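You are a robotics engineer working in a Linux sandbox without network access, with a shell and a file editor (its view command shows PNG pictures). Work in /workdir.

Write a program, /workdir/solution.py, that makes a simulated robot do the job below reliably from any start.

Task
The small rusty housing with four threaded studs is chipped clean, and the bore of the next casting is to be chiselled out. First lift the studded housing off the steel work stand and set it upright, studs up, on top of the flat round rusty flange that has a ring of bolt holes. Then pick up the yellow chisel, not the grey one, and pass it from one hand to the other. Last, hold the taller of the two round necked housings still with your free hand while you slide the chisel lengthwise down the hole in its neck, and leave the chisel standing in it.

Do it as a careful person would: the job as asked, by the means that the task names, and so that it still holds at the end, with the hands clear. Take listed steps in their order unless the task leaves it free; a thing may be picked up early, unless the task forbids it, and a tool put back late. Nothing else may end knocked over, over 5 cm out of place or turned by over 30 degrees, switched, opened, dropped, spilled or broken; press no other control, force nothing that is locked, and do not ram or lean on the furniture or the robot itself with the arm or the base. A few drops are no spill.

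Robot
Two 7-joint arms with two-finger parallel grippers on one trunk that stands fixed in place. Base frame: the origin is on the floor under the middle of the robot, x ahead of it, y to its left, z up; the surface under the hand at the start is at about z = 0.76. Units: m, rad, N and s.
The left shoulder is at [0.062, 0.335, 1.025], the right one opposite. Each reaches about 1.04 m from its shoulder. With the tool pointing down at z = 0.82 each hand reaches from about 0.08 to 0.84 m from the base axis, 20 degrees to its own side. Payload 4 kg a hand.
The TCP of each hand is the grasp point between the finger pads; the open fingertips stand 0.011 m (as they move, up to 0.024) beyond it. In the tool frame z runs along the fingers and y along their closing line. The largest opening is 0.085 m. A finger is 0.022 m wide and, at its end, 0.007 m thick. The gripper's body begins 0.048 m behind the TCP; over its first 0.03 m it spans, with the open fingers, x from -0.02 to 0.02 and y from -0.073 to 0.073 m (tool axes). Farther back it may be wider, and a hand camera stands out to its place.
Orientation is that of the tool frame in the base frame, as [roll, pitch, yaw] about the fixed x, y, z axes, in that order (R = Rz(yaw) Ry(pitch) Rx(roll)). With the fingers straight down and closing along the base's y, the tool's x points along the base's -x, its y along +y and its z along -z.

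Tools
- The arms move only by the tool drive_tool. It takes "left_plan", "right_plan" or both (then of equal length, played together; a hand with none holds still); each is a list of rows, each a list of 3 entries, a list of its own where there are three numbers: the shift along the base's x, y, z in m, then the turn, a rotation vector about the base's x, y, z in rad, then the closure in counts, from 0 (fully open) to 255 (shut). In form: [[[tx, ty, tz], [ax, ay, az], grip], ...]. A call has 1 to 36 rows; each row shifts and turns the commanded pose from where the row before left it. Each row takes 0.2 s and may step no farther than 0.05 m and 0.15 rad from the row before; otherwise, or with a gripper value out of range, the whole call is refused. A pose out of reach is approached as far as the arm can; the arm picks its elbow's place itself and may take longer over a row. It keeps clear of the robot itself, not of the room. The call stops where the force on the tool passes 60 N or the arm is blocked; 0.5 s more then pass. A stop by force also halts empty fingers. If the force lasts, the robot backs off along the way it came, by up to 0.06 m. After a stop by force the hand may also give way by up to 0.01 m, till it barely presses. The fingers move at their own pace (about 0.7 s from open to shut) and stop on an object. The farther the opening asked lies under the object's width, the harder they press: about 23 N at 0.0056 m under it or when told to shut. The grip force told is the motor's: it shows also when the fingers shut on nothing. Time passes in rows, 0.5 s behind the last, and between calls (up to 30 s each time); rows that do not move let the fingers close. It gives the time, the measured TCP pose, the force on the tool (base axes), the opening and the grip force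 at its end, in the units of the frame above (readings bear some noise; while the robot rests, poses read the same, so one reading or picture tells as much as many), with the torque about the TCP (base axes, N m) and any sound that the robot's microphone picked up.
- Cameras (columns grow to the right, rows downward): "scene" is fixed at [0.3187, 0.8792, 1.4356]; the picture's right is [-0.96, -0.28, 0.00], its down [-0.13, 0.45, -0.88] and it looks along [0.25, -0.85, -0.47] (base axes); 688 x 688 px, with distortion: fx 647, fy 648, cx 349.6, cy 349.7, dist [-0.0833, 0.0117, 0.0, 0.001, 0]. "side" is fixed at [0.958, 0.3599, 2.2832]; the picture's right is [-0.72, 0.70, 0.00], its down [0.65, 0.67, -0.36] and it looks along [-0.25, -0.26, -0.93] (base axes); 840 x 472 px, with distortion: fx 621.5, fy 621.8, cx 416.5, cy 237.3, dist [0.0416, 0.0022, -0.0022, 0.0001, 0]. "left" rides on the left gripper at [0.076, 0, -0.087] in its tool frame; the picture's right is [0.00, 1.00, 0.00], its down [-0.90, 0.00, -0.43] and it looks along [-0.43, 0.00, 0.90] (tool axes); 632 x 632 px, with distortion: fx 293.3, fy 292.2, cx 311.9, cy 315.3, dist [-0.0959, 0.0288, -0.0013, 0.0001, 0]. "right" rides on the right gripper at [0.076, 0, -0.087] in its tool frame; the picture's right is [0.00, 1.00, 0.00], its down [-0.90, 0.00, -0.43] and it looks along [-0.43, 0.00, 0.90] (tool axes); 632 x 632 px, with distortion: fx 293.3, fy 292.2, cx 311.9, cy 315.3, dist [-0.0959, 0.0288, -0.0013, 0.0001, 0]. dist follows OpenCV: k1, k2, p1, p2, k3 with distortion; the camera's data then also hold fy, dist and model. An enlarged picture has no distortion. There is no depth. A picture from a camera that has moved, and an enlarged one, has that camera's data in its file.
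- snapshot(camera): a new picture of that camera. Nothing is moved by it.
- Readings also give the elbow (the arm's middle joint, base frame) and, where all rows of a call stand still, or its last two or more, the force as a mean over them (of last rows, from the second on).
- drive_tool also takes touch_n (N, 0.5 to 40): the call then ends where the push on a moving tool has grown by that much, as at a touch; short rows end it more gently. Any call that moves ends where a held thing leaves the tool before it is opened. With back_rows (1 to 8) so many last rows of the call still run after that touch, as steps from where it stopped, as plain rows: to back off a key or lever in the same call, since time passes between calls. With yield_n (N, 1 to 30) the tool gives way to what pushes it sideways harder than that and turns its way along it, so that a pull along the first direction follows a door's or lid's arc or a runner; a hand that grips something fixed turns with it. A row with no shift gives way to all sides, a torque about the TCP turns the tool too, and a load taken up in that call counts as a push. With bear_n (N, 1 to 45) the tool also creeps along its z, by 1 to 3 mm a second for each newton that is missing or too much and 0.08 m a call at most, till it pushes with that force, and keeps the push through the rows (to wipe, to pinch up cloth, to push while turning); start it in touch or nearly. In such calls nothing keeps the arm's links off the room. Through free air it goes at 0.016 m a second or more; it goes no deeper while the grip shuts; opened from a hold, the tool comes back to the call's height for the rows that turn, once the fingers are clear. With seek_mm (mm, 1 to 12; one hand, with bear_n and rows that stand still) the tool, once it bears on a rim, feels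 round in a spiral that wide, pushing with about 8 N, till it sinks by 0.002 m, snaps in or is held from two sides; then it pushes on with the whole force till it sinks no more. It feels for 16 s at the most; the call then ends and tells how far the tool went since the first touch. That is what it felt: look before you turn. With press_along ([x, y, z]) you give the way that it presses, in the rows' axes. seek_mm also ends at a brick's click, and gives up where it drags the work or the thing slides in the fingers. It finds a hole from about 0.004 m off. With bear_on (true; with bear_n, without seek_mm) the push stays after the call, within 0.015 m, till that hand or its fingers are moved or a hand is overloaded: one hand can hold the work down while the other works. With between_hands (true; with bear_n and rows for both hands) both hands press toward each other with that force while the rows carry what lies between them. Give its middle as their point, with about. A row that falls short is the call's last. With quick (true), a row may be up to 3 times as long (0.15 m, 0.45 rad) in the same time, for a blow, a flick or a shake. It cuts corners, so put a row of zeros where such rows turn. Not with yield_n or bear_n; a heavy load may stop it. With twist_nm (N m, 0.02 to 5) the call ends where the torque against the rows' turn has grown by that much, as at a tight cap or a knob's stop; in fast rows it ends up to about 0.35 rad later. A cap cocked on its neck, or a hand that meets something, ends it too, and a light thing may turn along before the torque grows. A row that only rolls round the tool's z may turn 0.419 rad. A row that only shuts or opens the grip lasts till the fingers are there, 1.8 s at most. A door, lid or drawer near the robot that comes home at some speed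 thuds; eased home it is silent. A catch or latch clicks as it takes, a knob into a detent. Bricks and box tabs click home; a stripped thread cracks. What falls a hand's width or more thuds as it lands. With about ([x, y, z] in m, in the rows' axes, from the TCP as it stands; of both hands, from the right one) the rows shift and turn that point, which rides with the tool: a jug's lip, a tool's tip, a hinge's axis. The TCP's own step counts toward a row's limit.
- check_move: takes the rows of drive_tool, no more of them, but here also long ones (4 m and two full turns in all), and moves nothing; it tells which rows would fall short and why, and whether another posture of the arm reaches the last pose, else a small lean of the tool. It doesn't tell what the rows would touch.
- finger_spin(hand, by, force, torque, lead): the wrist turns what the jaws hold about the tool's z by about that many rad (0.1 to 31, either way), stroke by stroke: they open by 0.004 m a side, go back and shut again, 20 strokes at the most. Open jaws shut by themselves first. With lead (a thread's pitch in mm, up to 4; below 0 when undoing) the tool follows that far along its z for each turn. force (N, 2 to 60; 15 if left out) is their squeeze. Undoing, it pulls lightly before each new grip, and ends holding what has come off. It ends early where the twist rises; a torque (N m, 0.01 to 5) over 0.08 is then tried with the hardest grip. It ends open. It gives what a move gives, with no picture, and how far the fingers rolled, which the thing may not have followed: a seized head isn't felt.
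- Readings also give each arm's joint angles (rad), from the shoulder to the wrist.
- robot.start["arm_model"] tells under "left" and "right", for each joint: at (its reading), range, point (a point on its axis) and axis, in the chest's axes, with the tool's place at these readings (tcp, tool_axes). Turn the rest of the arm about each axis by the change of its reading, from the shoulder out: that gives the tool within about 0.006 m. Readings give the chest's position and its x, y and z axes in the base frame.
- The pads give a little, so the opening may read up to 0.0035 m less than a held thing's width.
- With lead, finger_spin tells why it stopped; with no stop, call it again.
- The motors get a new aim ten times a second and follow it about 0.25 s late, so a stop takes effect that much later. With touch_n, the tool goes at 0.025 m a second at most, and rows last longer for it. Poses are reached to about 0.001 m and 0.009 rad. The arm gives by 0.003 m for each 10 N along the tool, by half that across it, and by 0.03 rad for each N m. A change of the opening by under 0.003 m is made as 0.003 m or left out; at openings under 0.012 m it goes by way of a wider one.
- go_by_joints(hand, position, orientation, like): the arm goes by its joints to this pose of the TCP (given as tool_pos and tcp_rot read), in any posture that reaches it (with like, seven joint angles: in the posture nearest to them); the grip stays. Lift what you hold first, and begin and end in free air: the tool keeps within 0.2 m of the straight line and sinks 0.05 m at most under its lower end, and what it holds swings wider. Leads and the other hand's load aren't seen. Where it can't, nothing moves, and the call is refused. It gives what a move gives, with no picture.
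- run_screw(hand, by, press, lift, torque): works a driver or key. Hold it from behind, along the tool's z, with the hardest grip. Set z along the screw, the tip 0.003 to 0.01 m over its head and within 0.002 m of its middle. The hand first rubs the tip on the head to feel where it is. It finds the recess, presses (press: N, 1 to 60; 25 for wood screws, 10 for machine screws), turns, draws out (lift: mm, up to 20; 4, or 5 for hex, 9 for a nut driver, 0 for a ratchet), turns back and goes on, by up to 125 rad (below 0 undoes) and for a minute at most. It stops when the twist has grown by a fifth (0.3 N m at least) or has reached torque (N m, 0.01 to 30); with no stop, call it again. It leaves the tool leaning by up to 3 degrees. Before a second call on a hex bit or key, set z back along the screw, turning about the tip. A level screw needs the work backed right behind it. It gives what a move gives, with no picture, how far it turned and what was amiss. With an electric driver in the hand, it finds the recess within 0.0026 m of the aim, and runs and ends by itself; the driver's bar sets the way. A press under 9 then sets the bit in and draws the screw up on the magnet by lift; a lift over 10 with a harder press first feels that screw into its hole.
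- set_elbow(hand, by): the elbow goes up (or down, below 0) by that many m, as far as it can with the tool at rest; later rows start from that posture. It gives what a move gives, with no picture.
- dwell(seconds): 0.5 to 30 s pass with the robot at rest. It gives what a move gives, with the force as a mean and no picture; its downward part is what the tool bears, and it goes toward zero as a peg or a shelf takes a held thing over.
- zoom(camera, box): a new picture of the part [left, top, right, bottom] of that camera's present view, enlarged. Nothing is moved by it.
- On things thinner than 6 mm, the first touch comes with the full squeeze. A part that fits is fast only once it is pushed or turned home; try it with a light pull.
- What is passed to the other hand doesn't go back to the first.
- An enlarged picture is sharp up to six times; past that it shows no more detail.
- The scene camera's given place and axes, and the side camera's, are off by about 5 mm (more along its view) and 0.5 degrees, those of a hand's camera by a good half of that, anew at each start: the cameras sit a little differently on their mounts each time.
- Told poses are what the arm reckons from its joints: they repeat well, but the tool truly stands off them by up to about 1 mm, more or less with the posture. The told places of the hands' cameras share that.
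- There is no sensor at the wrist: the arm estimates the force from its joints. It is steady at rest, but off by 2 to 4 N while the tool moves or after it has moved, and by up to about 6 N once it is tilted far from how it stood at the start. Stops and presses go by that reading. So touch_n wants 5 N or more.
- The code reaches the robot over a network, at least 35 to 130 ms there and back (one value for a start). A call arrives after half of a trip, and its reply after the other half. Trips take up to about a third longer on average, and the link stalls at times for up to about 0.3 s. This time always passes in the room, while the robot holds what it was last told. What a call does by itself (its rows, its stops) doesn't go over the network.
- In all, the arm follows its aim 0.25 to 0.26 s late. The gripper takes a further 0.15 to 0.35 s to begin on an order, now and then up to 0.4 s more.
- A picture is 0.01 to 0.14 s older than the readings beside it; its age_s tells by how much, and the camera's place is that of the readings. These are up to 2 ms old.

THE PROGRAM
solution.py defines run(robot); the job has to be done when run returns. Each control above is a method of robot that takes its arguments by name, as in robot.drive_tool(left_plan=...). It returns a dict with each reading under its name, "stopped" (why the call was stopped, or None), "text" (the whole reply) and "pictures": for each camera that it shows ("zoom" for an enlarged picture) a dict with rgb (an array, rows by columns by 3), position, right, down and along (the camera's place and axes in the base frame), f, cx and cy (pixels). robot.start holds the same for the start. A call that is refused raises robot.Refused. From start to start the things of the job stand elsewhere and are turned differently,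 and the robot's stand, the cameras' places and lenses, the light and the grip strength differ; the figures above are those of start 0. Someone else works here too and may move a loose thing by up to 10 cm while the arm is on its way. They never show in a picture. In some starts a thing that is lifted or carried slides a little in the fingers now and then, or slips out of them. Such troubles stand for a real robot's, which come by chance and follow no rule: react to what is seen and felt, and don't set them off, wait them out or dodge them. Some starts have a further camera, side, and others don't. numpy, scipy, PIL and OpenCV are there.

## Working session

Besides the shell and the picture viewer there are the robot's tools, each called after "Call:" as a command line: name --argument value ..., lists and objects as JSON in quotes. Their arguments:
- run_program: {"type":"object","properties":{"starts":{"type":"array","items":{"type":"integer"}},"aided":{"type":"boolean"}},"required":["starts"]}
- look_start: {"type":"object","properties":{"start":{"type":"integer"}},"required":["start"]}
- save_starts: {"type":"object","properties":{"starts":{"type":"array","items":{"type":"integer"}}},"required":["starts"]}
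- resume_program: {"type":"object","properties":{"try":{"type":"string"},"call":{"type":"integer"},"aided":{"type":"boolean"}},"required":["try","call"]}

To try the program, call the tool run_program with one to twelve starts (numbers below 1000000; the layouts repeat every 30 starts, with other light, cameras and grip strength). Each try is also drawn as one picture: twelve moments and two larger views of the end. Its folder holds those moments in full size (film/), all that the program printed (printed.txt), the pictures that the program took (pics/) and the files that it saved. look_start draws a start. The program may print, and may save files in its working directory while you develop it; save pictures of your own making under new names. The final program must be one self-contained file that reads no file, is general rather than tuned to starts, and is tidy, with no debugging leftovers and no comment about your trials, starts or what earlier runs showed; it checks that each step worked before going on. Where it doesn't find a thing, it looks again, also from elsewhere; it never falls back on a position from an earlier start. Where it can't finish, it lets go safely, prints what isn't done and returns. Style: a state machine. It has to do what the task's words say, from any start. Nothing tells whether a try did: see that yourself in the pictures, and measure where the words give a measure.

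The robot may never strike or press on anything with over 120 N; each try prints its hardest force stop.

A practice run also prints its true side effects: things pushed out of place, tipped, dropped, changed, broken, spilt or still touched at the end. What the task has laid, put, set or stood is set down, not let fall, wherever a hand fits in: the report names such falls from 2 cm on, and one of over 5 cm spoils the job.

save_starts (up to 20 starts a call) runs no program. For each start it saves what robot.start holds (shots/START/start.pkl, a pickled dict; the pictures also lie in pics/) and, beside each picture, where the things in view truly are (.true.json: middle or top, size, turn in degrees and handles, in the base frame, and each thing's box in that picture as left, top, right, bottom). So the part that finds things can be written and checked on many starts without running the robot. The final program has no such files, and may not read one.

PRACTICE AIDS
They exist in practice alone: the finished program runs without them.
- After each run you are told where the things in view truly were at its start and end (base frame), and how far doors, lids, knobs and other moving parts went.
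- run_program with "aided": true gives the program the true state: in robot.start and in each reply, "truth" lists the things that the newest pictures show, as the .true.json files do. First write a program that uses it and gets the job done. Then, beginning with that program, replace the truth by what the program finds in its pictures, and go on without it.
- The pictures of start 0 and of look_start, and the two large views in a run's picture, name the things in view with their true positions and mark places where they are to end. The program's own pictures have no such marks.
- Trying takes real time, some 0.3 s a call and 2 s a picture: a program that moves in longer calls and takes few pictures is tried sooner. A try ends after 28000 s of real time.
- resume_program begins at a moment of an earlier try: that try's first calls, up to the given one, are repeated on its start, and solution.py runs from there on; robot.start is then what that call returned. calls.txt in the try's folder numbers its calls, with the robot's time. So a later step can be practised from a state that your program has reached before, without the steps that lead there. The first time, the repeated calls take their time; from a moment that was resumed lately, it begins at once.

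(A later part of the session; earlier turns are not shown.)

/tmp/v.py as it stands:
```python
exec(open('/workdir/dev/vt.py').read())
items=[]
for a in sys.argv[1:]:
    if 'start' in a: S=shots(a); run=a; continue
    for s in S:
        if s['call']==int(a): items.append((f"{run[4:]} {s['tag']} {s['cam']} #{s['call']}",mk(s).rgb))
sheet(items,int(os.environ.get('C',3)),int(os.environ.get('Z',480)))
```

```bash
cd /workdir && wc -l src/*.py && cat src/e_job.py
```

```text
   98 src/a_geometry.py
  170 src/b_vision.py
  236 src/c_things.py
  286 src/d_robot.py
  572 src/e_job.py
 1362 total


# ---------------------------------------------------------------- the job

CRUISE = TABLE + 0.34           # an empty hand passes over everything at this height
CARRY = TABLE + 0.16            # a level chisel passes over the castings at this height
MEETING = np.array([0.55, 0.06, TABLE + 0.19])      # where both hands work with ease
OFFER_AZ = {"right": rad(45), "left": rad(-45)}
LOOKOUTS = {"left": [((0.62, 0.16, 1.33), (0.78, 0.16, TABLE)), ((0.50, 0.26, 1.33), (0.60, 0.28, TABLE)),
                     ((0.46, 0.48, 1.28), (0.58, 0.42, TABLE))],
            "right": [((0.68, -0.16, 1.33), (0.80, -0.12, TABLE)), ((0.56, -0.18, 1.33), (0.62, -0.22, TABLE)),
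                      ((0.46, -0.38, 1.28), (0.50, -0.32, TABLE))]}
OTHER_ANGLES = [np.array(shift) for shift in ((0, 0, 0), (-0.07, 0.04, 0.03), (0.03, -0.05, -0.03))]
PINCH_OPENING, CHISEL_OPENING = 0.026, 0.044
PINCH_DEPTH = 0.0045            # the pinch is centred this far under the housing's upper face
SETTING_AZ = rad(-45)           # from this side the right arm has room at the flange
LIFTING_SWIVEL = 1.3            # the elbow swung aside spares the shoulder at long reach
HEAD_GRIP = 0.065               # a grip this far behind the chisel's middle stays out of the bore
ELBOW_ROOM = 0.18               # the hands go no farther than this beyond the work, to keep off the room
MOST_VISITS = 12


class Job:
    """A state machine: each state is a method that does one step, checks it and names the next state."""

    def __init__(self, robot):
        self.rig = Rig(robot)
        self.left, self.right = self.rig.arms
        self.visits = Counter()
        self.undone = {"housing": "set the studded housing on the flange",
                       "pass": "pass the yellow chisel from hand to hand",
                       "bore": "stand the chisel in the tall housing's bore"}
        self.housing = self.flange = self.stand = self.chisel = self.mouth = self.room_side = None
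        self.mouths = []
        self.owner = self.right         # the hand that is to have the chisel; the left one after the pass

    def run(self):
        state = "survey"
        while state != "done":
            self.visits[state] += 1
            if self.visits[state] > MOST_VISITS:
                print(f"Giving up: {state} does not succeed.")
                return self.give_up()
            try:
                state = getattr(self, state)()
            except Setback as setback:
                print(f"{state}: {setback}")
                state = "recover"
        print("The job is done.")

    def other(self, arm):
        return self.left if arm is self.right else self.right

    def other_angle(self, state):
        return OTHER_ANGLES[(self.visits[state] - 1) % len(OTHER_ANGLES)]

    # ------------------------------------------------------------ the room

    def stand_top(self):
        top = self.stand.at[2]
        return Block(self.stand.at, azimuth(self.stand.R[:, 0]), STAND_HALF, STAND_HALF, 0.0, top - 0.03, top + 0.05)

    def blocks(self):
        """What is known to stand on and beside the table, apart from the chisel."""
        blocks = [cylinder(mouth.at, CASTING_RADIUS, TABLE + CASTING_FOOT) for mouth in self.mouths]
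        blocks += [cylinder(mouth.at, NECK_RADIUS + 0.002, mouth.at[2]) for mouth in self.mouths]
        blocks += [cylinder(self.flange.at, FLANGE_RADIUS, self.flange.at[2])]
        if "housing" not in self.undone:
            blocks += [cylinder(self.housing.at, RING_RADIUS + 0.005, self.housing.at[2] + 0.022)]
        legs = self.stand.at + grid([-1, 1], [-1, 1], [0]) * (STAND_HALF - 0.012) @ self.stand.R.T
        return blocks + [cylinder(leg, 0.018, leg[2]) for leg in legs] + [self.stand_top(), self.room_side]

    def free_spot(self):
        """The place near the meeting point that has room all round."""
        places = MEETING + lattice([-0.02, -0.2, 0], [0.08, 0.1, 0], 0.02)
        room = np.min([block.distance(places - drop * UP) for block in self.blocks() for drop in (0, 0.17)], axis=0)
        return places[np.argmax(np.minimum(room, 0.18) - 0.2 * np.linalg.norm(places - MEETING, axis=1))]

    def park(self, arm):
        """Take an empty hand up and over to its own side."""
        eye, target = map(np.array, LOOKOUTS[arm.side][-1])
        p, R = view_pose(eye, target, arm.bearing(target))
        if length(arm.p - p) > 0.1:
            arm.rise(CRUISE)
            arm.jump(p, R)

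    def look_over_table(self, state):
        return [arm.look_from(eye + self.other_angle(state), np.array(target))
                for arm in self.rig.arms for eye, target in LOOKOUTS[arm.side]]

    def survey(self):
        views = self.look_over_table("survey")
        self.mouths = find_mouths(views, WORK_LOW + 0.04 * UP, WORK_HIGH + 0.17 * UP, 2.0)[:2]
        self.flange = find_flange(views, WORK_LOW, WORK_HIGH, 1.1, [mouth.at for mouth in self.mouths])
        self.housing = find_raised_housing(views)
        self.stand = self.housing and find_stand(views, self.housing.at)
        self.chisel = find_flat_chisel(views)
        if len(self.mouths) < 2 or not (self.flange and self.housing and self.stand):
            return "survey"
        self.mouth = max(self.mouths, key=lambda mouth: mouth.at[2])
        outermost = min(thing.at[1] for thing in (self.flange, self.housing, *self.mouths))
        self.room_side = Block(np.array([0.0, outermost - ELBOW_ROOM - 1.0, 0.0]), 0.0, 2.0, 1.0, 0.0, 0.0, 3.0)
        return "grip_housing"

    # ------------------------------------------------------------ the studded housing

    def on_stand(self):
        return self.housing.at[2] > self.stand.at[2]

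    def search_housing(self):
        """The housing is not where it was thought to be: look on the table and the flange, then on the stand."""
        self.park(self.right)
        self.right.set_fingers(FULL_OPENING)
        views = self.look_over_table("search_housing")
        seen = find_fallen_housing(views, [mouth.at for mouth in self.mouths]) or find_raised_housing(views)
        self.housing, self.chisel = seen or self.housing, find_flat_chisel(views) or self.chisel
        return "grip_housing" if seen else "search_housing"

    def pinches(self):
        """Each way to pinch the upper ring through a window between the ribs: its merit and the pose."""
        arm, (at, frame, _) = self.right, self.housing
        up, best_az = frame[:, 2], arm.bearing(at) if self.on_stand() else SETTING_AZ
        blocks = self.blocks() + [TABLE_TOP] + ([lying_rod(self.chisel)] if self.chisel else [])
        for window, swing, dip in rad(grid([0, 90, 180, 270], np.arange(-15, 16, 5), [0, 12, 24])):
            p = at - PINCH_DEPTH * up - 0.042 * frame @ heading(window + swing / 2)
            R = axes(frame @ heading(window + swing) - np.tan(dip) * up, up)
            gap = 0.01 if self.on_stand() else min(hand_clearance(blocks, p + rise * UP, R, PINCH_OPENING, 0.055)
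                                                   for rise in (0.0, 0.07, 0.14))
            if gap > 0 and arm.reaches(p, R) and arm.reaches(p - 0.055 * R[:, 2], R) and arm.chain.can_take(p, R):
                yield 200 * min(gap, 0.005) - abs(wrap(azimuth(R[:, 2]) - best_az)) - 2 * dip, p, R

    def grip_housing(self):
        arm, rough = self.right, self.housing.at
        az, eye = arm.bearing(rough), at_height(rough, max(rough[2] + 0.24, CRUISE + 0.06)) + 0.4 * self.other_angle("grip_housing")
        arm.set_fingers(FULL_OPENING)
        views = [arm.look_from(eye - 0.14 * heading(az + side), rough, 0.11) for side in (rad(35), rad(-35))]
        seen = find_housing(views, rough - 0.03, rough + 0.03, 2, 1.0)
        self.housing = seen or self.housing
        pinches = seen and list(self.pinches())
        if not pinches:
            return "search_housing"
        _, p, R = max(pinches, key=lambda pinch: pinch[0])
        near = p - 0.055 * R[:, 2]
        above = arm.within_reach(at_height(near - 0.07 * R[:, 2] * self.on_stand(), max(near[2] + 0.07, CRUISE)), R)
        arm.rise(CRUISE)
        arm.jump(above, R, LIFTING_SWIVEL * self.on_stand())
        arm.set_fingers(PINCH_OPENING)
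        arm.move(near, R, step=0.02)
        now = refine(HOUSING, [arm.look()], seen.at, seen.R, freedom((X, Y, UP), 0.003), (0.002, 0.001))
        in_place = now.score > 0.9 and length(now.at - seen.at) < 0.012
        if in_place and arm.feel(p, R, touch=10) < 0.006 and arm.grasp("housing", seen, PINCH_DEPTH):
            return "lift_housing"
        arm.set_fingers(PINCH_OPENING)
        arm.move(near, R, step=0.02)
        arm.move(above, R, step=0.02)
        return "grip_housing"

    def lift_housing(self):
        arm = self.right
        az = azimuth(arm.R[:, 2])
        level = aim(az, 0.0, -np.pi / 2)
        if self.on_stand():
            arm.move(arm.p - 0.035 * arm.R[:, 2] + 0.03 * arm.R[:, 1], step=0.008)
            arm.move(arm.p - 0.06 * heading(az) + 0.015 * UP, level, 0.02, 0.09)
        else:
            arm.move(arm.p + 0.06 * UP, level, 0.008, 0.07)
        arm.move(arm.within_reach(at_height(arm.p - 0.12 * heading(az), max(arm.p[2], CARRY + 0.05)), level), step=0.03)
        arm.raise_elbow()
        return "set_housing"

    def setting_pose(self, az):
        """The hand's pose with the housing upright in the middle of the flange."""
        R = aim(az, 0.0, -np.pi / 2)
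        return self.flange.at + HOUSING_HEIGHT * UP - R @ self.right.load.at, R

    def setting_direction(self):
        """The way to the flange on which the hand keeps clear of the chisel."""
        def merit(az):
            gap = hand_clearance([lying_rod(self.chisel)], *self.setting_pose(az), PINCH_OPENING, 0.06)
            return min(gap, 0.02) - 0.01 * abs(az - SETTING_AZ)
        return max(rad(np.arange(-70, 16, 5)), key=merit) if self.chisel else SETTING_AZ

    def set_housing(self):
        arm, az = self.right, self.setting_direction()
        p, R = self.setting_pose(az)
        tipped = aim(az, rad(14), -np.pi / 2)
        for up in (0.15, 0.22):
            arm.move(arm.within_reach(p - 0.07 * heading(az) + up * UP - 0.03 * R[:, 0], tipped), tipped, 0.03, 0.08)
            seen = find_flange([arm.look()], self.flange.at - 0.12, self.flange.at + 0.12, 0.7)
            if seen:
                self.flange = seen if length(seen.at - self.flange.at) > 0.008 else self.flange
                break
        p, R = self.setting_pose(az)
        arm.move(p + 0.05 * UP, R, 0.025, 0.07)
        arm.move(p + 0.02 * UP, R, 0.01)
        for _ in range(3):
            arm.feel(p - 0.012 * UP, R, step=0.002, touch=7)
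            if arm.p[2] - p[2] < 0.005:
                break
        if abs(arm.p[2] - p[2]) > 0.009:
            arm.move(p + 0.05 * UP, R, 0.01)
            return "set_housing"
        arm.set_fingers(PINCH_OPENING)
        arm.back_off(0.045)
        arm.move(arm.p - 0.02 * heading(az) + 0.16 * UP, aim(az, rad(30), -np.pi / 2))
        return "check_housing"

    def check_housing(self):
        arm, top = self.right, self.flange.at + HOUSING_HEIGHT * UP
        az, shift = arm.bearing(top), self.other_angle("check_housing")
        arm.set_fingers(FULL_OPENING)
        arm.rise(CRUISE)
        views = [arm.look_from(top - 0.16 * heading(az + side) + 0.36 * UP + shift, top, 0.17) for side in (rad(20), rad(-40))]
        seen = find_housing(views, top - [0.1, 0.1, 0.035], top + [0.1, 0.1, 0.015], 3, 1.3)
        if not seen:
            return "search_housing" if self.visits["check_housing"] % 2 == 0 else "check_housing"
        self.housing, off = seen, seen.at - top
        if length(off[:2]) > FLANGE_RADIUS - RING_RADIUS or abs(off[2]) > 0.012 or angle_between(seen.R[:, 2], UP) > rad(6):
            return "grip_housing"
        self.undone.pop("housing")
        return "grip_chisel" if self.chisel else "find_chisel"

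    # ------------------------------------------------------------ picking up the chisel

    def find_chisel(self):
        """Look from above where the chisel was last known, then over the whole table, then closely."""
        arm, near = self.owner, at_height(self.chisel.at if self.chisel else MEETING, TABLE)
        shift, az = self.other_angle("find_chisel"), arm.bearing(near)
        self.park(self.other(arm))
        arm.rise(CRUISE)
        arm.set_fingers(FULL_OPENING)
        views = [arm.look_from(near - 0.15 * heading(az + side) + 0.48 * UP + shift, near) for side in (rad(60), rad(-60))]
        self.chisel = find_loose_chisel(views, self.blocks())
        if not self.chisel:
            self.park(arm)
            self.chisel = find_loose_chisel(views + self.look_over_table("find_chisel"), self.blocks())
            return "find_chisel"
        if chisel_gap(self.chisel, self.blocks()) < 0.03:
            middle, across = self.chisel.at, heading(azimuth(self.chisel.R[:, 2]) + np.pi / 2)
            views += [arm.look_from(at_height(middle + side * across, TABLE + 0.48), middle, 0.16) for side in (-0.15, 0.15)]
            self.chisel = find_loose_chisel(views, self.blocks()) or self.chisel
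        return "draw_chisel_out" if abs(self.chisel.R[2, 2]) > 0.85 else "grip_chisel"

    def chisel_grasps(self, arm):
        """Each way for an arm to take the loose chisel: its merit, the pose, and whether it suits the next step."""
        axis, blocks = self.chisel.R[:, 2], self.blocks()
        square = axes(-UP + axis * axis[2], np.cross(UP, axis))
        best_along, best_lean = (0.0, 0.0) if arm is self.right else (-0.045, 15.0)
        pads = grid([-0.011, 0.011], [-CHISEL_OPENING / 2 - 0.007, CHISEL_OPENING / 2 + 0.007], [fingertip(0.02)])
        for along, lean, roll, flip in grid(np.arange(-0.075, 0.05, 0.015), np.arange(-60, 61, 15), [-12, 0, 12], [0, 1]):
            R = turn(axis * rad(roll)) @ square @ turn(-Y * rad(lean)) @ turn(UP * np.pi * flip)
            if R[2, 2] > -0.2:
                continue
            p = self.chisel.at + along * axis - 0.004 * R[:, 2]
            p = p + R[:, 2] * max(0, TABLE + 0.002 - (p + pads @ R.T)[:, 2].min()) / R[2, 2]
            if not (arm.reaches(p, R) and arm.reaches(p - 0.06 * R[:, 2], R)):
                continue
            gap = hand_clearance(blocks, p, R, CHISEL_OPENING, 0.1)
            gap = min(gap, gripper_balls(p, R, 0.0)[:3, 2].min() - TABLE - 0.03)
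            in_place = abs(along) < 0.02 if arm is self.right else along < -0.04
            suits = arm is self.owner and not flip and in_place and abs(lean - best_lean) < 20
            merit = (100 * min(gap, 0.008) + 10 * min(gap, 0.03) + 0.5 * suits - 0.01 * abs(roll)
                     - 4 * abs(along - best_along * suits) - 0.003 * abs(lean - best_lean * suits))
            if gap > 0:
                yield merit, p, R, suits

    def grip_chisel(self):
        for arm in (self.owner, self.other(self.owner)):
            grasps = list(self.chisel_grasps(arm))
            if grasps:
                break
        else:
            return "find_chisel"
        _, p, R, suits = max(grasps, key=lambda grasp: grasp[0])
        self.park(self.other(arm))
        arm.rise(CRUISE)
        arm.jump(arm.within_reach(at_height(p - 0.1 * R[:, 2], CRUISE), R), R)
        arm.set_fingers(CHISEL_OPENING)
        arm.move(arm.within_reach(p - 0.09 * R[:, 2], R), R)
        planned = self.chisel
        self.chisel = refind_chisel([arm.look()], planned)
        if not self.chisel:
            self.chisel = planned
            return "find_chisel"
        swing = turn(UP * wrap(azimuth(self.chisel.R[:, 2]) - azimuth(planned.R[:, 2])))
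        if length(self.chisel.at - planned.at) > 0.02 or angle_between(swing @ X, X) > rad(10):
            return "grip_chisel"
        p, R = self.chisel.at + swing @ (p - planned.at), swing @ R
        arm.move(p - 0.04 * R[:, 2], R, step=0.02)
        short = arm.feel(p, R, touch=10)
        if short < 0.006 and chisel_still_there([arm.look()], self.chisel) and arm.grasp("chisel", self.chisel):
            self.lift_chisel(arm)
            return "raise_chisel" if suits else "move_chisel_clear"
        arm.set_fingers(CHISEL_OPENING)
        arm.move(arm.within_reach(p - 0.1 * R[:, 2], R), step=0.02)
        return "find_chisel"

    def lift_chisel(self, arm):
        """Lift the chisel over the castings, first shifting it as far as they and the work stand make necessary."""
        points = chisel_points(self.chisel)
        height = CARRY + max(0, self.chisel.at[2] - points[:, 2].min())
        balls = np.vstack([gripper_balls(arm.p, arm.R, CHISEL_WIDTH), np.insert(points, 3, CHISEL_WIDTH / 2, axis=1)])
        shifts = np.array([out * heading(rad(az)) + up * UP for out, az, up
                           in grid(np.arange(0, 0.21, 0.02), np.arange(0, 360, 15), [0.02, 0.06, 0.1])])
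        tops = shifts * [1, 1, 0] + (height - arm.p[2]) * UP
        ways = np.vstack([np.linspace(0, shifts, 6), np.linspace(shifts, tops, 5)])
        crowding = (np.maximum(0.02 - clearance(self.blocks(), balls, ways), 0) ** 2).sum(0)
        arm.move(arm.p + shifts[np.argmin(crowding + 0.002 * np.linalg.norm(tops, axis=1))], step=0.015)
        arm.rise(height)

    def carry_to_free_spot(self, arm):
        """Take the chisel to the free spot, over the work stand if that is in the way, and point the hand down."""
        spot, az = self.free_spot(), OFFER_AZ[arm.side]
        place = at_height(spot - 0.04 * heading(az), max(arm.p[2], CARRY))
        if self.stand_top().distance(np.linspace(arm.p, place, 8)).min() < length(arm.load.at) + CHISEL_LENGTH / 2:
            arm.rise(CRUISE)
            arm.swing_to(arm.within_reach(at_height(place, CRUISE), arm.R))
        arm.swing_to(place)
        arm.jump(place, aim(az, np.pi / 2))
        return spot

    def lay_chisel_down(self, arm):
        """Lay the held chisel flat on the free spot."""
        spot = at_height(self.carry_to_free_spot(arm), TABLE + CHISEL_WIDTH / 2)
        axis = arm.held()[1][:, 2]
        R = turn_onto(axis, axis * [1, 1, 0]) @ arm.R
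        p = spot - R @ arm.load.at
        arm.move(p + 0.04 * UP, R, step=0.02)
        arm.feel(p - 0.005 * UP, R, step=0.003)
        self.chisel = Found(spot, R @ arm.load.R, 0.0)
        arm.set_fingers(CHISEL_OPENING)
        arm.back_off(0.06)

    def move_chisel_clear(self):
        self.lay_chisel_down(self.left if self.left.load else self.right)
        return "grip_chisel"

    # ------------------------------------------------------------ from hand to hand

    @staticmethod
    def hanging_pose(arm, tip, az):
        """The pose in which the held chisel hangs plumb, with its edge at tip."""
        axis = arm.load.R[:, 2]
        R = aim(az, np.arctan2(axis[2], -axis[0]))
        return tip - R @ (arm.load.at + axis * CHISEL_LENGTH / 2), R

    @staticmethod
    def sight_chisel(arm, views, whole):
        """Measure how the chisel leans in a hand; with the whole of it in view, also where it is gripped.

        Tells whether it was seen.
        """
        R, (at, frame) = arm.R, arm.held()
        frame = turn_onto(frame[:, 2], frame[:, 2] - R[:, 1] * (frame[:, 2] @ R[:, 1])) @ frame
        grip = at + frame[:, 2] * ((arm.p - at) @ frame[:, 2])
        fits = [fit_chisel(views, grip + lean @ (at - grip), lean @ frame, (R[:, 0], R[:, 2]), (R[:, 1],),
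                           slide=0.1 if whole else 0.05, either_way=whole)
                for lean in turn(np.outer([-0.3, 0.0, 0.3], R[:, 1]))]
        seen = best_of(fits, 1.0)
        if seen:
            axis = seen.R[:, 2]
            slid = (seen.at - grip) @ axis - (at - grip) @ frame[:, 2]
            arm.note_load(seen if whole else seen._replace(at=seen.at - slid * axis))
        return bool(seen)

    def raise_chisel(self):
        """Bring the chisel over the free spot and stand it up there, edge down."""
        arm = self.owner
        tip = at_height(self.carry_to_free_spot(arm), TABLE + 0.09)
        arm.move(*self.hanging_pose(arm, tip, OFFER_AZ[arm.side]), spin=0.09)
        return "inspect_chisel"

    def inspect_chisel(self):
        """See with the free hand's camera that the chisel hangs edge down and leaves room for the next step."""
        arm, free = self.owner, self.other(self.owner)
        az, shift = OFFER_AZ[free.side], 0.3 * self.other_angle("inspect_chisel")
        free.set_fingers(FULL_OPENING)
        free.jump(arm.held()[0] - 0.11 * heading(az) + 0.11 * UP + shift, aim(az, rad(25)))
        if not self.sight_chisel(arm, [free.look(), arm.look()], whole=True):
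            return "inspect_chisel"
        self.chisel = Found(*arm.held(), 0.0)
        axis = self.chisel.R[:, 2]
        behind_middle = (self.chisel.at - arm.p) @ axis
        if axis[2] < -0.7 and (behind_middle < HEAD_GRIP - 0.04 if arm is self.right else behind_middle > 0.035):
            return "pass_chisel" if arm is self.right else "hold_casting"
        self.park(free)
        return "move_chisel_clear"

    @staticmethod
    def take_by_head(arm, chisel, az):
        """Take the upright chisel from the side, near its head; tells whether the hand has it."""
        axis = chisel.R[:, 2]
        p, R = chisel.at - HEAD_GRIP * axis, turn_onto(-UP, axis) @ aim(az, rad(30))
        arm.set_fingers(0.05)
        arm.move(p - 0.05 * R[:, 2], R, step=0.025)
        if arm.feel(p, R, touch=10) < 0.008 and arm.grasp("chisel", chisel):
            return True
        arm.set_fingers(0.05)
        arm.back_off(0.08)
        return False

    def pass_chisel(self):
        giver, taker = self.right, self.left
        if not self.take_by_head(taker, self.chisel, OFFER_AZ["left"]):
            return "inspect_chisel"
        giver.set_fingers(0.06)
        self.owner = taker
        self.undone.pop("pass")
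        giver.back_off(0.045)
        return "hold_casting"

    # ------------------------------------------------------------ into the bore

    def refind_mouth(self, views, spread):
        """Measure the bore's place afresh; two views give its height as well."""
        reach = spread * (X + Y) + 0.004 * UP * (len(views) > 1)
        mouths = find_mouths(views, self.mouth.at - reach, self.mouth.at + reach, 1.7)
        if mouths:
            self.mouths = [mouths[0] if mouth is self.mouth else mouth for mouth in self.mouths]
            self.mouth = mouths[0]
        return bool(mouths)

    def neck_pose(self):
        az = self.right.bearing(self.mouth.at)
        return self.mouth.at - 0.021 * UP - 0.004 * heading(az), aim(az, rad(14)), az

    def hold_casting(self):
        carrier, holder = self.left, self.right
        p, R, az = self.neck_pose()
        wait, hang = self.hanging_pose(carrier, self.mouth.at + 0.09 * heading(az + np.pi / 2) + 0.045 * UP, az - np.pi / 2)
        carrier.move(at_height(carrier.p, wait[2]), hang, step=0.03)
        carrier.move(wait, hang, step=0.03)
        holder.set_fingers(FULL_OPENING)
        lookout = p - 0.10 * heading(az) + 0.14 * UP + 0.4 * self.other_angle("hold_casting")
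        if angle_between(holder.R[:, 2], R[:, 2]) > rad(30):
            holder.jump(at_height(p - 0.28 * heading(az), CRUISE), R)
        holder.move(lookout, R)
        view = holder.look()
        if not self.refind_mouth([view], 0.11) or length(self.neck_pose()[0] - p) > 0.02:
            return "hold_casting"
        if not self.sight_chisel(carrier, [view], whole=False):
            return "hold_casting"
        p, R, az = self.neck_pose()
        holder.move(p - 0.052 * heading(az) + 0.05 * UP, R, step=0.02)
        holder.move(p - 0.046 * heading(az), R, step=0.02)
        if self.refind_mouth([view, holder.look()], 0.016):
            p = self.neck_pose()[0]
            if holder.feel(p, R, touch=12) < 0.008:
                holder.set_fingers(0.0)
                if abs(holder.opening - 2 * NECK_RADIUS) < 0.006:
                    return "insert_chisel"
        self.release_casting()
        return "hold_casting"

    def release_casting(self):
        arm = self.right
        back = -heading(azimuth(arm.R[:, 2]))
        arm.set_fingers(FULL_OPENING)
        arm.move(arm.p + 0.05 * back, step=0.02)
        arm.move(arm.p + 0.065 * back + 0.13 * UP, step=0.03)

    def chisel_beside_mouth(self):
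        """Whether the holding hand's picture shows the chisel off to one side of the bore."""
        offsets = np.arange(-0.04, 0.041, 0.001)
        places = (self.mouth.at + np.outer(offsets, self.right.R[:, 1]))[:, None] + np.outer(np.linspace(0, 0.05, 11), UP)
        yellow = self.right.look().colour(YELLOW, places.reshape(-1, 3), 0.001)[0].reshape(len(offsets), -1)
        yellow = np.sort(yellow)[:, -3:].mean(1)
        return yellow.sum() > 8 and abs(offsets @ yellow / yellow.sum()) > 0.009

    def insert_chisel(self):
        carrier, holder = self.left, self.right
        az = azimuth(holder.R[:, 2]) - np.pi / 2
        self.refind_mouth([holder.look()], 0.012)
        high, R = self.hanging_pose(carrier, self.mouth.at + 0.045 * UP, az)
        floor = self.hanging_pose(carrier, at_height(self.mouth.at, TABLE), az)[0]
        carrier.move(high, R, step=0.02)
        carrier.feel(high - 0.04 * UP, R, step=0.008)
        if not self.chisel_beside_mouth():
            for _ in range(3):
                if carrier.feel(floor + 0.015 * UP, R, touch=7) < 0.05:
                    break
            if carrier.p[2] - floor[2] < 0.065 and not self.chisel_beside_mouth():
                return "let_go"
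        carrier.move(high, R, step=0.015)
        self.release_casting()
        return "hold_casting"

    def let_go(self):
        """Stand the chisel on the bottom of the bore, then take both hands away."""
        for _ in range(3):
            before = self.left.p[2]
            self.left.feel(self.left.p - 0.04 * UP, step=0.002, touch=7)
            if before - self.left.p[2] < 0.002:
                break
        self.left.set_fingers(0.05)
        self.left.back_off(0.12)
        self.release_casting()
        return "check_chisel"

    def check_chisel(self):
        """Both hands' cameras must show the yellow shank standing out of the bore."""
        self.left.set_fingers(FULL_OPENING)
        places = self.mouth.at + lattice([-0.024, -0.024, 0.02], [0.024, 0.024, 0.06], 0.008)
        if len(coloured([arm.look() for arm in self.rig.arms], places, YELLOW, 0.003, 0.6, 2)) < 8:
            self.chisel = self.mouth
            return "find_chisel"
        self.undone.pop("bore")
        return "done"

    def draw_chisel_out(self):
        """The chisel has dropped into a bore: take it out again, so as to set it down properly."""
        arm, az = self.owner, OFFER_AZ[self.owner.side]
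        R, middle = aim(az, rad(30)), at_height(self.chisel.at, TABLE + CHISEL_LENGTH / 2)
        lookout = middle + HEAD_GRIP * UP - 0.11 * R[:, 2]
        arm.jump(at_height(lookout + 0.05 * R[:, 1], CRUISE), R)
        views = [arm.look()]
        arm.move(lookout, R, step=0.025)
        views.append(arm.look())
        loose = freedom((X, Y), 0.008, (X, Y), 0.1)
        seen = best_of([refine(CHISEL, views, middle, turn(X * np.pi), loose, (0.004, 0.002, 0.001))], 0.0)
        if not (seen and self.take_by_head(arm, seen, az)):
            return "find_chisel"
        arm.move(arm.p - 0.15 * seen.R[:, 2], step=0.015)
        return "inspect_chisel"

    # ------------------------------------------------------------ when a step has gone wrong

    def recover(self):
        """Free the hands that hold nothing, and go on from the step that is due."""
        lost_at, self.rig.lost_at = self.rig.lost_at, None
        if lost_at is not None and "housing" not in self.undone:
            self.chisel = Found(lost_at, np.eye(3), 0.0)
        for arm in self.rig.arms:
            if not arm.load:
                self.withdraw(arm)
        if "housing" in self.undone:
            return "set_housing" if self.right.load else "search_housing" if self.room_side else "survey"
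        if self.owner.load:
            self.owner.rise(CRUISE)
            return "raise_chisel"
        return "move_chisel_clear" if self.other(self.owner).load else "find_chisel"

    def withdraw(self, arm):
        if arm.p[2] < CRUISE - 0.01:
            arm.set_fingers(min(arm.opening + 0.025, FULL_OPENING))
            arm.move(arm.within_reach(arm.p - 0.1 * arm.R[:, 2], arm.R), step=0.02)
            arm.rise(CRUISE)

    def put_down(self, arm):
        if arm.load.name == "chisel":
            arm.rise(CRUISE)
            self.lay_chisel_down(arm)
        else:
            spot = self.free_spot()
            arm.move(at_height(spot, max(arm.p[2], spot[2])), aim(0.0, rad(15), -np.pi / 2), step=0.02)
            arm.feel(at_height(spot, TABLE), step=0.004)

    def give_up(self):
        for arm in sorted(self.rig.arms, key=lambda arm: bool(arm.load)):
            try:
                if arm.load:
                    self.put_down(arm)
                self.withdraw(arm)
                self.park(arm)
            except Setback as setback:
                print(setback)
        for step in self.undone.values():
            print(f"Not done: {step}.")


def run(robot):
    Job(robot).run()
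```

```bash
cd /workdir && cat lg; ./lg 021_start4 INJECT 80
```

```text
#!/bin/sh
# lg RUN FROMPATTERN [N]  : compact log from the first line that matches
awk -v p="$2" 'f||$0~p{f=1;print}' /workdir/runs/$1/log.txt | sed -E 's/ e\[[^]]*\]//; s/array//g; s/stopped in row ([0-9]+) \([a-z]+ hand\): the force on the tool.*/TOUCH\1/; s/\([0-9.]+s\)$//; s/, /,/g' | { if [ -z "$Q" ]; then sed -E 's/ q\[[^]]*\]//'; else cat; fi; } | grep -v 'snapshot\|zoom' | head -${3:-60} | cut -c1-230
INJECT
#84 194.9 drive[22] touch left [0.744,0.312,0.992] F[-0.9,-3.0,-1.5] w0.0  
PRINT insert_chisel: the chisel slipped out of the left hand
== recover
#85 196.3 drive[1] left [0.744,0.312,0.992] F[-0.9,-2.9,-1.6] w0.0248  
#86 198.7 drive[5] left [0.686,0.374,1.043] F[-0.3,-3.9,-1.8] w0.0248  
#87 199.8 drive[2] left [0.686,0.374,1.1] F[0.3,-3.5,-0.3] w0.0248  
#88 201.8 drive[1] right [0.741,0.31,0.858] F[-1.1,2.4,4.7] w0.0851  
#89 203.5 drive[5] right [0.67,0.242,0.882] F[-2.3,3.6,3.2] w0.0851  
#90 205.3 drive[6] right [0.67,0.243,1.1] F[-1.9,2.7,2.0] w0.0851  
== find_chisel
#91 210.4 go_by right [0.437,-0.368,1.167] F[-0.6,-0.9,2.1] w0.0851  
#92 212.2 drive[1] left [0.685,0.374,1.1] F[-1.5,-0.9,-2.5] w0.0851  
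#93 219.6 go_by left [0.652,0.212,1.129] F[-1.4,-1.8,-2.3] w0.0851  
#95 223.8 go_by left [0.658,0.415,1.129] F[-0.4,-1.6,-1.2] w0.0851  
   find_flat_chisel -> None | true [0.738,0.307,0.858] y43.0 t94 
   find_propped_chisel -> [0.735 0.3   0.916] z[-0.14 -0.18  0.97] s2.06 | true [0.738,0.307,0.858] y43.0 t94 
   find_loose_chisel -> [0.735 0.3   0.916] z[-0.14 -0.18  0.97] s2.06 | true [0.738,0.307,0.858] y43.0 t94 
#97 229.5 go_by left [0.625,0.364,1.129] F[-0.4,-3.0,-0.8] w0.0851  
#99 233.7 go_by left [0.717,0.249,1.135] F[-2.1,0.2,-1.3] w0.0851  
   find_flat_chisel -> None | true [0.738,0.307,0.858] y43.0 t94 
   find_propped_chisel -> [0.738 0.308 0.898] z[-0.11 -0.    0.99] s2.46 | true [0.738,0.307,0.858] y43.0 t94 
   find_loose_chisel -> [0.738 0.308 0.898] z[-0.11 -0.    0.99] s2.46 | true [0.738,0.307,0.858] y43.0 t94 
== draw_chisel_out
#101 248.0 go_by left [0.636,0.339,1.1] F[-2.3,-1.8,-2.0] w0.0851  
#103 250.0 drive[6] left [0.671,0.376,0.978] F[0.0,-2.6,-0.6] w0.0851  
   refine upright [0.749 0.301 0.858] z[ 0.21 -0.06 -0.98] s2.41 | true [0.738,0.307,0.858] y43.0 t94
#105 251.9 drive[1] left [0.671,0.376,0.978] F[0.1,-2.4,-0.5] w0.0504  
#106 253.1 drive[3] left [0.701,0.336,0.938] F[-1.1,-4.9,-2.0] w0.0504  
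#107 255.8 drive[10] touch left [0.735,0.306,0.922] F[-2.4,-2.5,-1.6] w0.0504  
#108 257.8 drive[1] left [0.734,0.305,0.922] F[-2.0,-2.8,-3.4] w0.0217  
#109 260.6 drive[11] left [0.702,0.315,1.068] F[0.7,-2.1,-7.0] w0.0217  
== inspect_chisel
#110 261.4 drive[1] right [0.437,-0.368,1.167] F[-1.7,0.2,2.4] w0.0851  
#111 266.1 go_by right [0.618,0.244,1.122] F[-2.5,1.5,2.1] w0.0851  
   sight_chisel -> False held [(([0.717,0.31 ,1.004]),([ 0.21,-0.06,-0.98]),'in tool',([-0.057, 0.   , 0.034]),([-0.87,-0.  , 0.5 ]))] | true [0.714,0.314,1.003] y2.0 t96
== inspect_chisel
#114 268.1 drive[1] right [0.619,0.244,1.123] F[-2.8,1.9,2.3] w0.0851  
#115 272.3 go_by right [0.648,0.217,1.105] F[-3.4,2.5,3.3] w0.0851  
   sight_chisel -> False held [(([0.717,0.31 ,1.004]),([ 0.21,-0.06,-0.98]),'in tool',([-0.057, 0.   , 0.034]),([-0.87,-0.  , 0.5 ]))] | true [0.714,0.314,1.003] y1.0 t96
== inspect_chisel
#118 274.3 drive[1] right [0.648,0.217,1.105] F[-3.3,2.7,3.2] w0.0851  
#119 280.9 go_by right [0.64,0.232,1.114] F[-2.2,1.3,2.0] w0.0851  
   sight_chisel -> False held [(([0.717,0.31 ,1.004]),([ 0.21,-0.06,-0.98]),'in tool',([-0.057, 0.   , 0.034]),([-0.87,-0.  , 0.5 ]))] | true [0.714,0.314,1.003] y1.0 t96
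== inspect_chisel
#122 283.0 drive[1] right [0.64,0.232,1.114] F[-2.1,1.2,1.9] w0.0851  
#123 286.2 go_by right [0.618,0.243,1.123] F[-1.8,3.6,3.0] w0.0851  
   sight_chisel -> False held [(([0.717,0.31 ,1.004]),([ 0.21,-0.06,-0.98]),'in tool',([-0.057, 0.   , 0.034]),([-0.87,-0.  , 0.5 ]))] | true [0.714,0.314,1.003] y1.0 t96
== inspect_chisel
#126 288.2 drive[1] right [0.618,0.243,1.123] F[-1.8,3.6,3.0] w0.0851  
#127 292.6 go_by right [0.648,0.216,1.105] F[-3.6,3.2,3.7] w0.0851  
   sight_chisel -> False held [(([0.717,0.31 ,1.004]),([ 0.21,-0.06,-0.98]),'in tool',([-0.057, 0.   , 0.034]),([-0.87,-0.  , 0.5 ]))] | true [0.714,0.314,1.003] y1.0 t96
== inspect_chisel
#130 294.6 drive[1] right [0.648,0.216,1.105] F[-3.4,3.2,3.9] w0.0851  
#131 301.5 go_by right [0.64,0.232,1.114] F[-1.5,1.4,3.9] w0.0851  
   sight_chisel -> False held [(([0.717,0.31 ,1.004]),([ 0.21,-0.06,-0.98]),'in tool',([-0.057, 0.   , 0.034]),([-0.87,-0.  , 0.5 ]))] | true [0.714,0.314,1.003] y1.0 t96
== inspect_chisel
#134 303.5 drive[1] right [0.64,0.232,1.114] F[-1.4,1.4,3.8] w0.0851  
#135 306.8 go_by right [0.619,0.244,1.123] F[-1.9,0.6,2.4] w0.0851  
   sight_chisel -> False held [(([0.717,0.31 ,1.004]),([ 0.21,-0.06,-0.98]),'in tool',([-0.057, 0.   , 0.034]),([-0.87,-0.  , 0.5 ]))] | true [0.714,0.314,1.003] y1.0 t96
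== inspect_chisel
#138 309.0 drive[1] right [0.619,0.244,1.123] F[-1.8,0.6,2.6] w0.0851  
#139 312.9 go_by right [0.649,0.217,1.105] F[-1.6,2.6,3.5] w0.0851  
   sight_chisel -> False held [(([0.717,0.31 ,1.004]),([ 0.21,-0.06,-0.98]),'in tool',([-0.057, 0.   , 0.034]),([-0.87,-0.  , 0.5 ]))] | true [0.714,0.314,1.003] y1.0 t96
== inspect_chisel
#142 315.1 drive[1] right [0.649,0.217,1.105] F[-1.6,2.4,3.4] w0.0851  
#143 321.6 go_by right [0.64,0.232,1.114] F[-1.5,-0.3,2.4] w0.0851  
   sight_chisel -> False held [(([0.717,0.31 ,1.004]),([ 0.21,-0.06,-0.98]),'in tool',([-0.057, 0.   , 0.034]),([-0.87,-0.  , 0.5 ]))] | true [0.714,0.314,1.003] y1.0 t96
== inspect_chisel
#146 323.6 drive[1] right [0.64,0.232,1.114] F[-1.5,-0.3,2.3] w0.0851  
#147 327.4 go_by right [0.618,0.243,1.123] F[-2.3,1.3,3.2] w0.0851  
   sight_chisel -> False held [(([0.717,0.31 ,1.004]),([ 0.21,-0.06,-0.98]),'in tool',([-0.057, 0.   , 0.034]),([-0.87,-0.  , 0.5 ]))] | true [0.714,0.314,1.003] y1.0 t96
== inspect_chisel
#150 329.6 drive[1] right [0.618,0.243,1.123] F[-2.3,1.1,3.2] w0.0851  
#151 334.3 go_by right [0.649,0.217,1.106] F[-2.9,3.5,2.6] w0.0851  
   sight_chisel -> False held [(([0.717,0.31 ,1.004]),([ 0.21,-0.06,-0.98]),'in tool',([-0.057, 0.   , 0.034]),([-0.87,-0.  , 0.5 ]))] | true [0.714,0.314,1.003] y1.0 t96
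PRINT Giving up: inspect_chisel does not succeed.
== give_up
#154 341.0 go_by right [0.438,-0.368,1.167] F[-2.4,0.0,0.9] w0.0851  
#155 342.1 drive[1] left [0.702,0.315,1.1] F[-0.4,-1.7,-8.4] w0.0217  
```

```bash
cd /workdir && grep -n snapshot runs/021_start4/log.txt | sed -n 20,34p | cut -c1-120; python3 /tmp/v.py 021_start4 104 112 113 116
```

```text
143:#104 250.0 snapshot left
153:#112 266.1 snapshot right
154:#113 266.1 snapshot left
159:#116 272.3 snapshot right
160:#117 272.3 snapshot left
165:#120 280.9 snapshot right
166:#121 280.9 snapshot left
171:#124 286.2 snapshot right
172:#125 286.2 snapshot left
177:#128 292.6 snapshot right
178:#129 292.6 snapshot left
183:#132 301.5 snapshot right
184:#133 301.5 snapshot left
189:#136 306.8 snapshot right
190:#137 306.8 snapshot left
```

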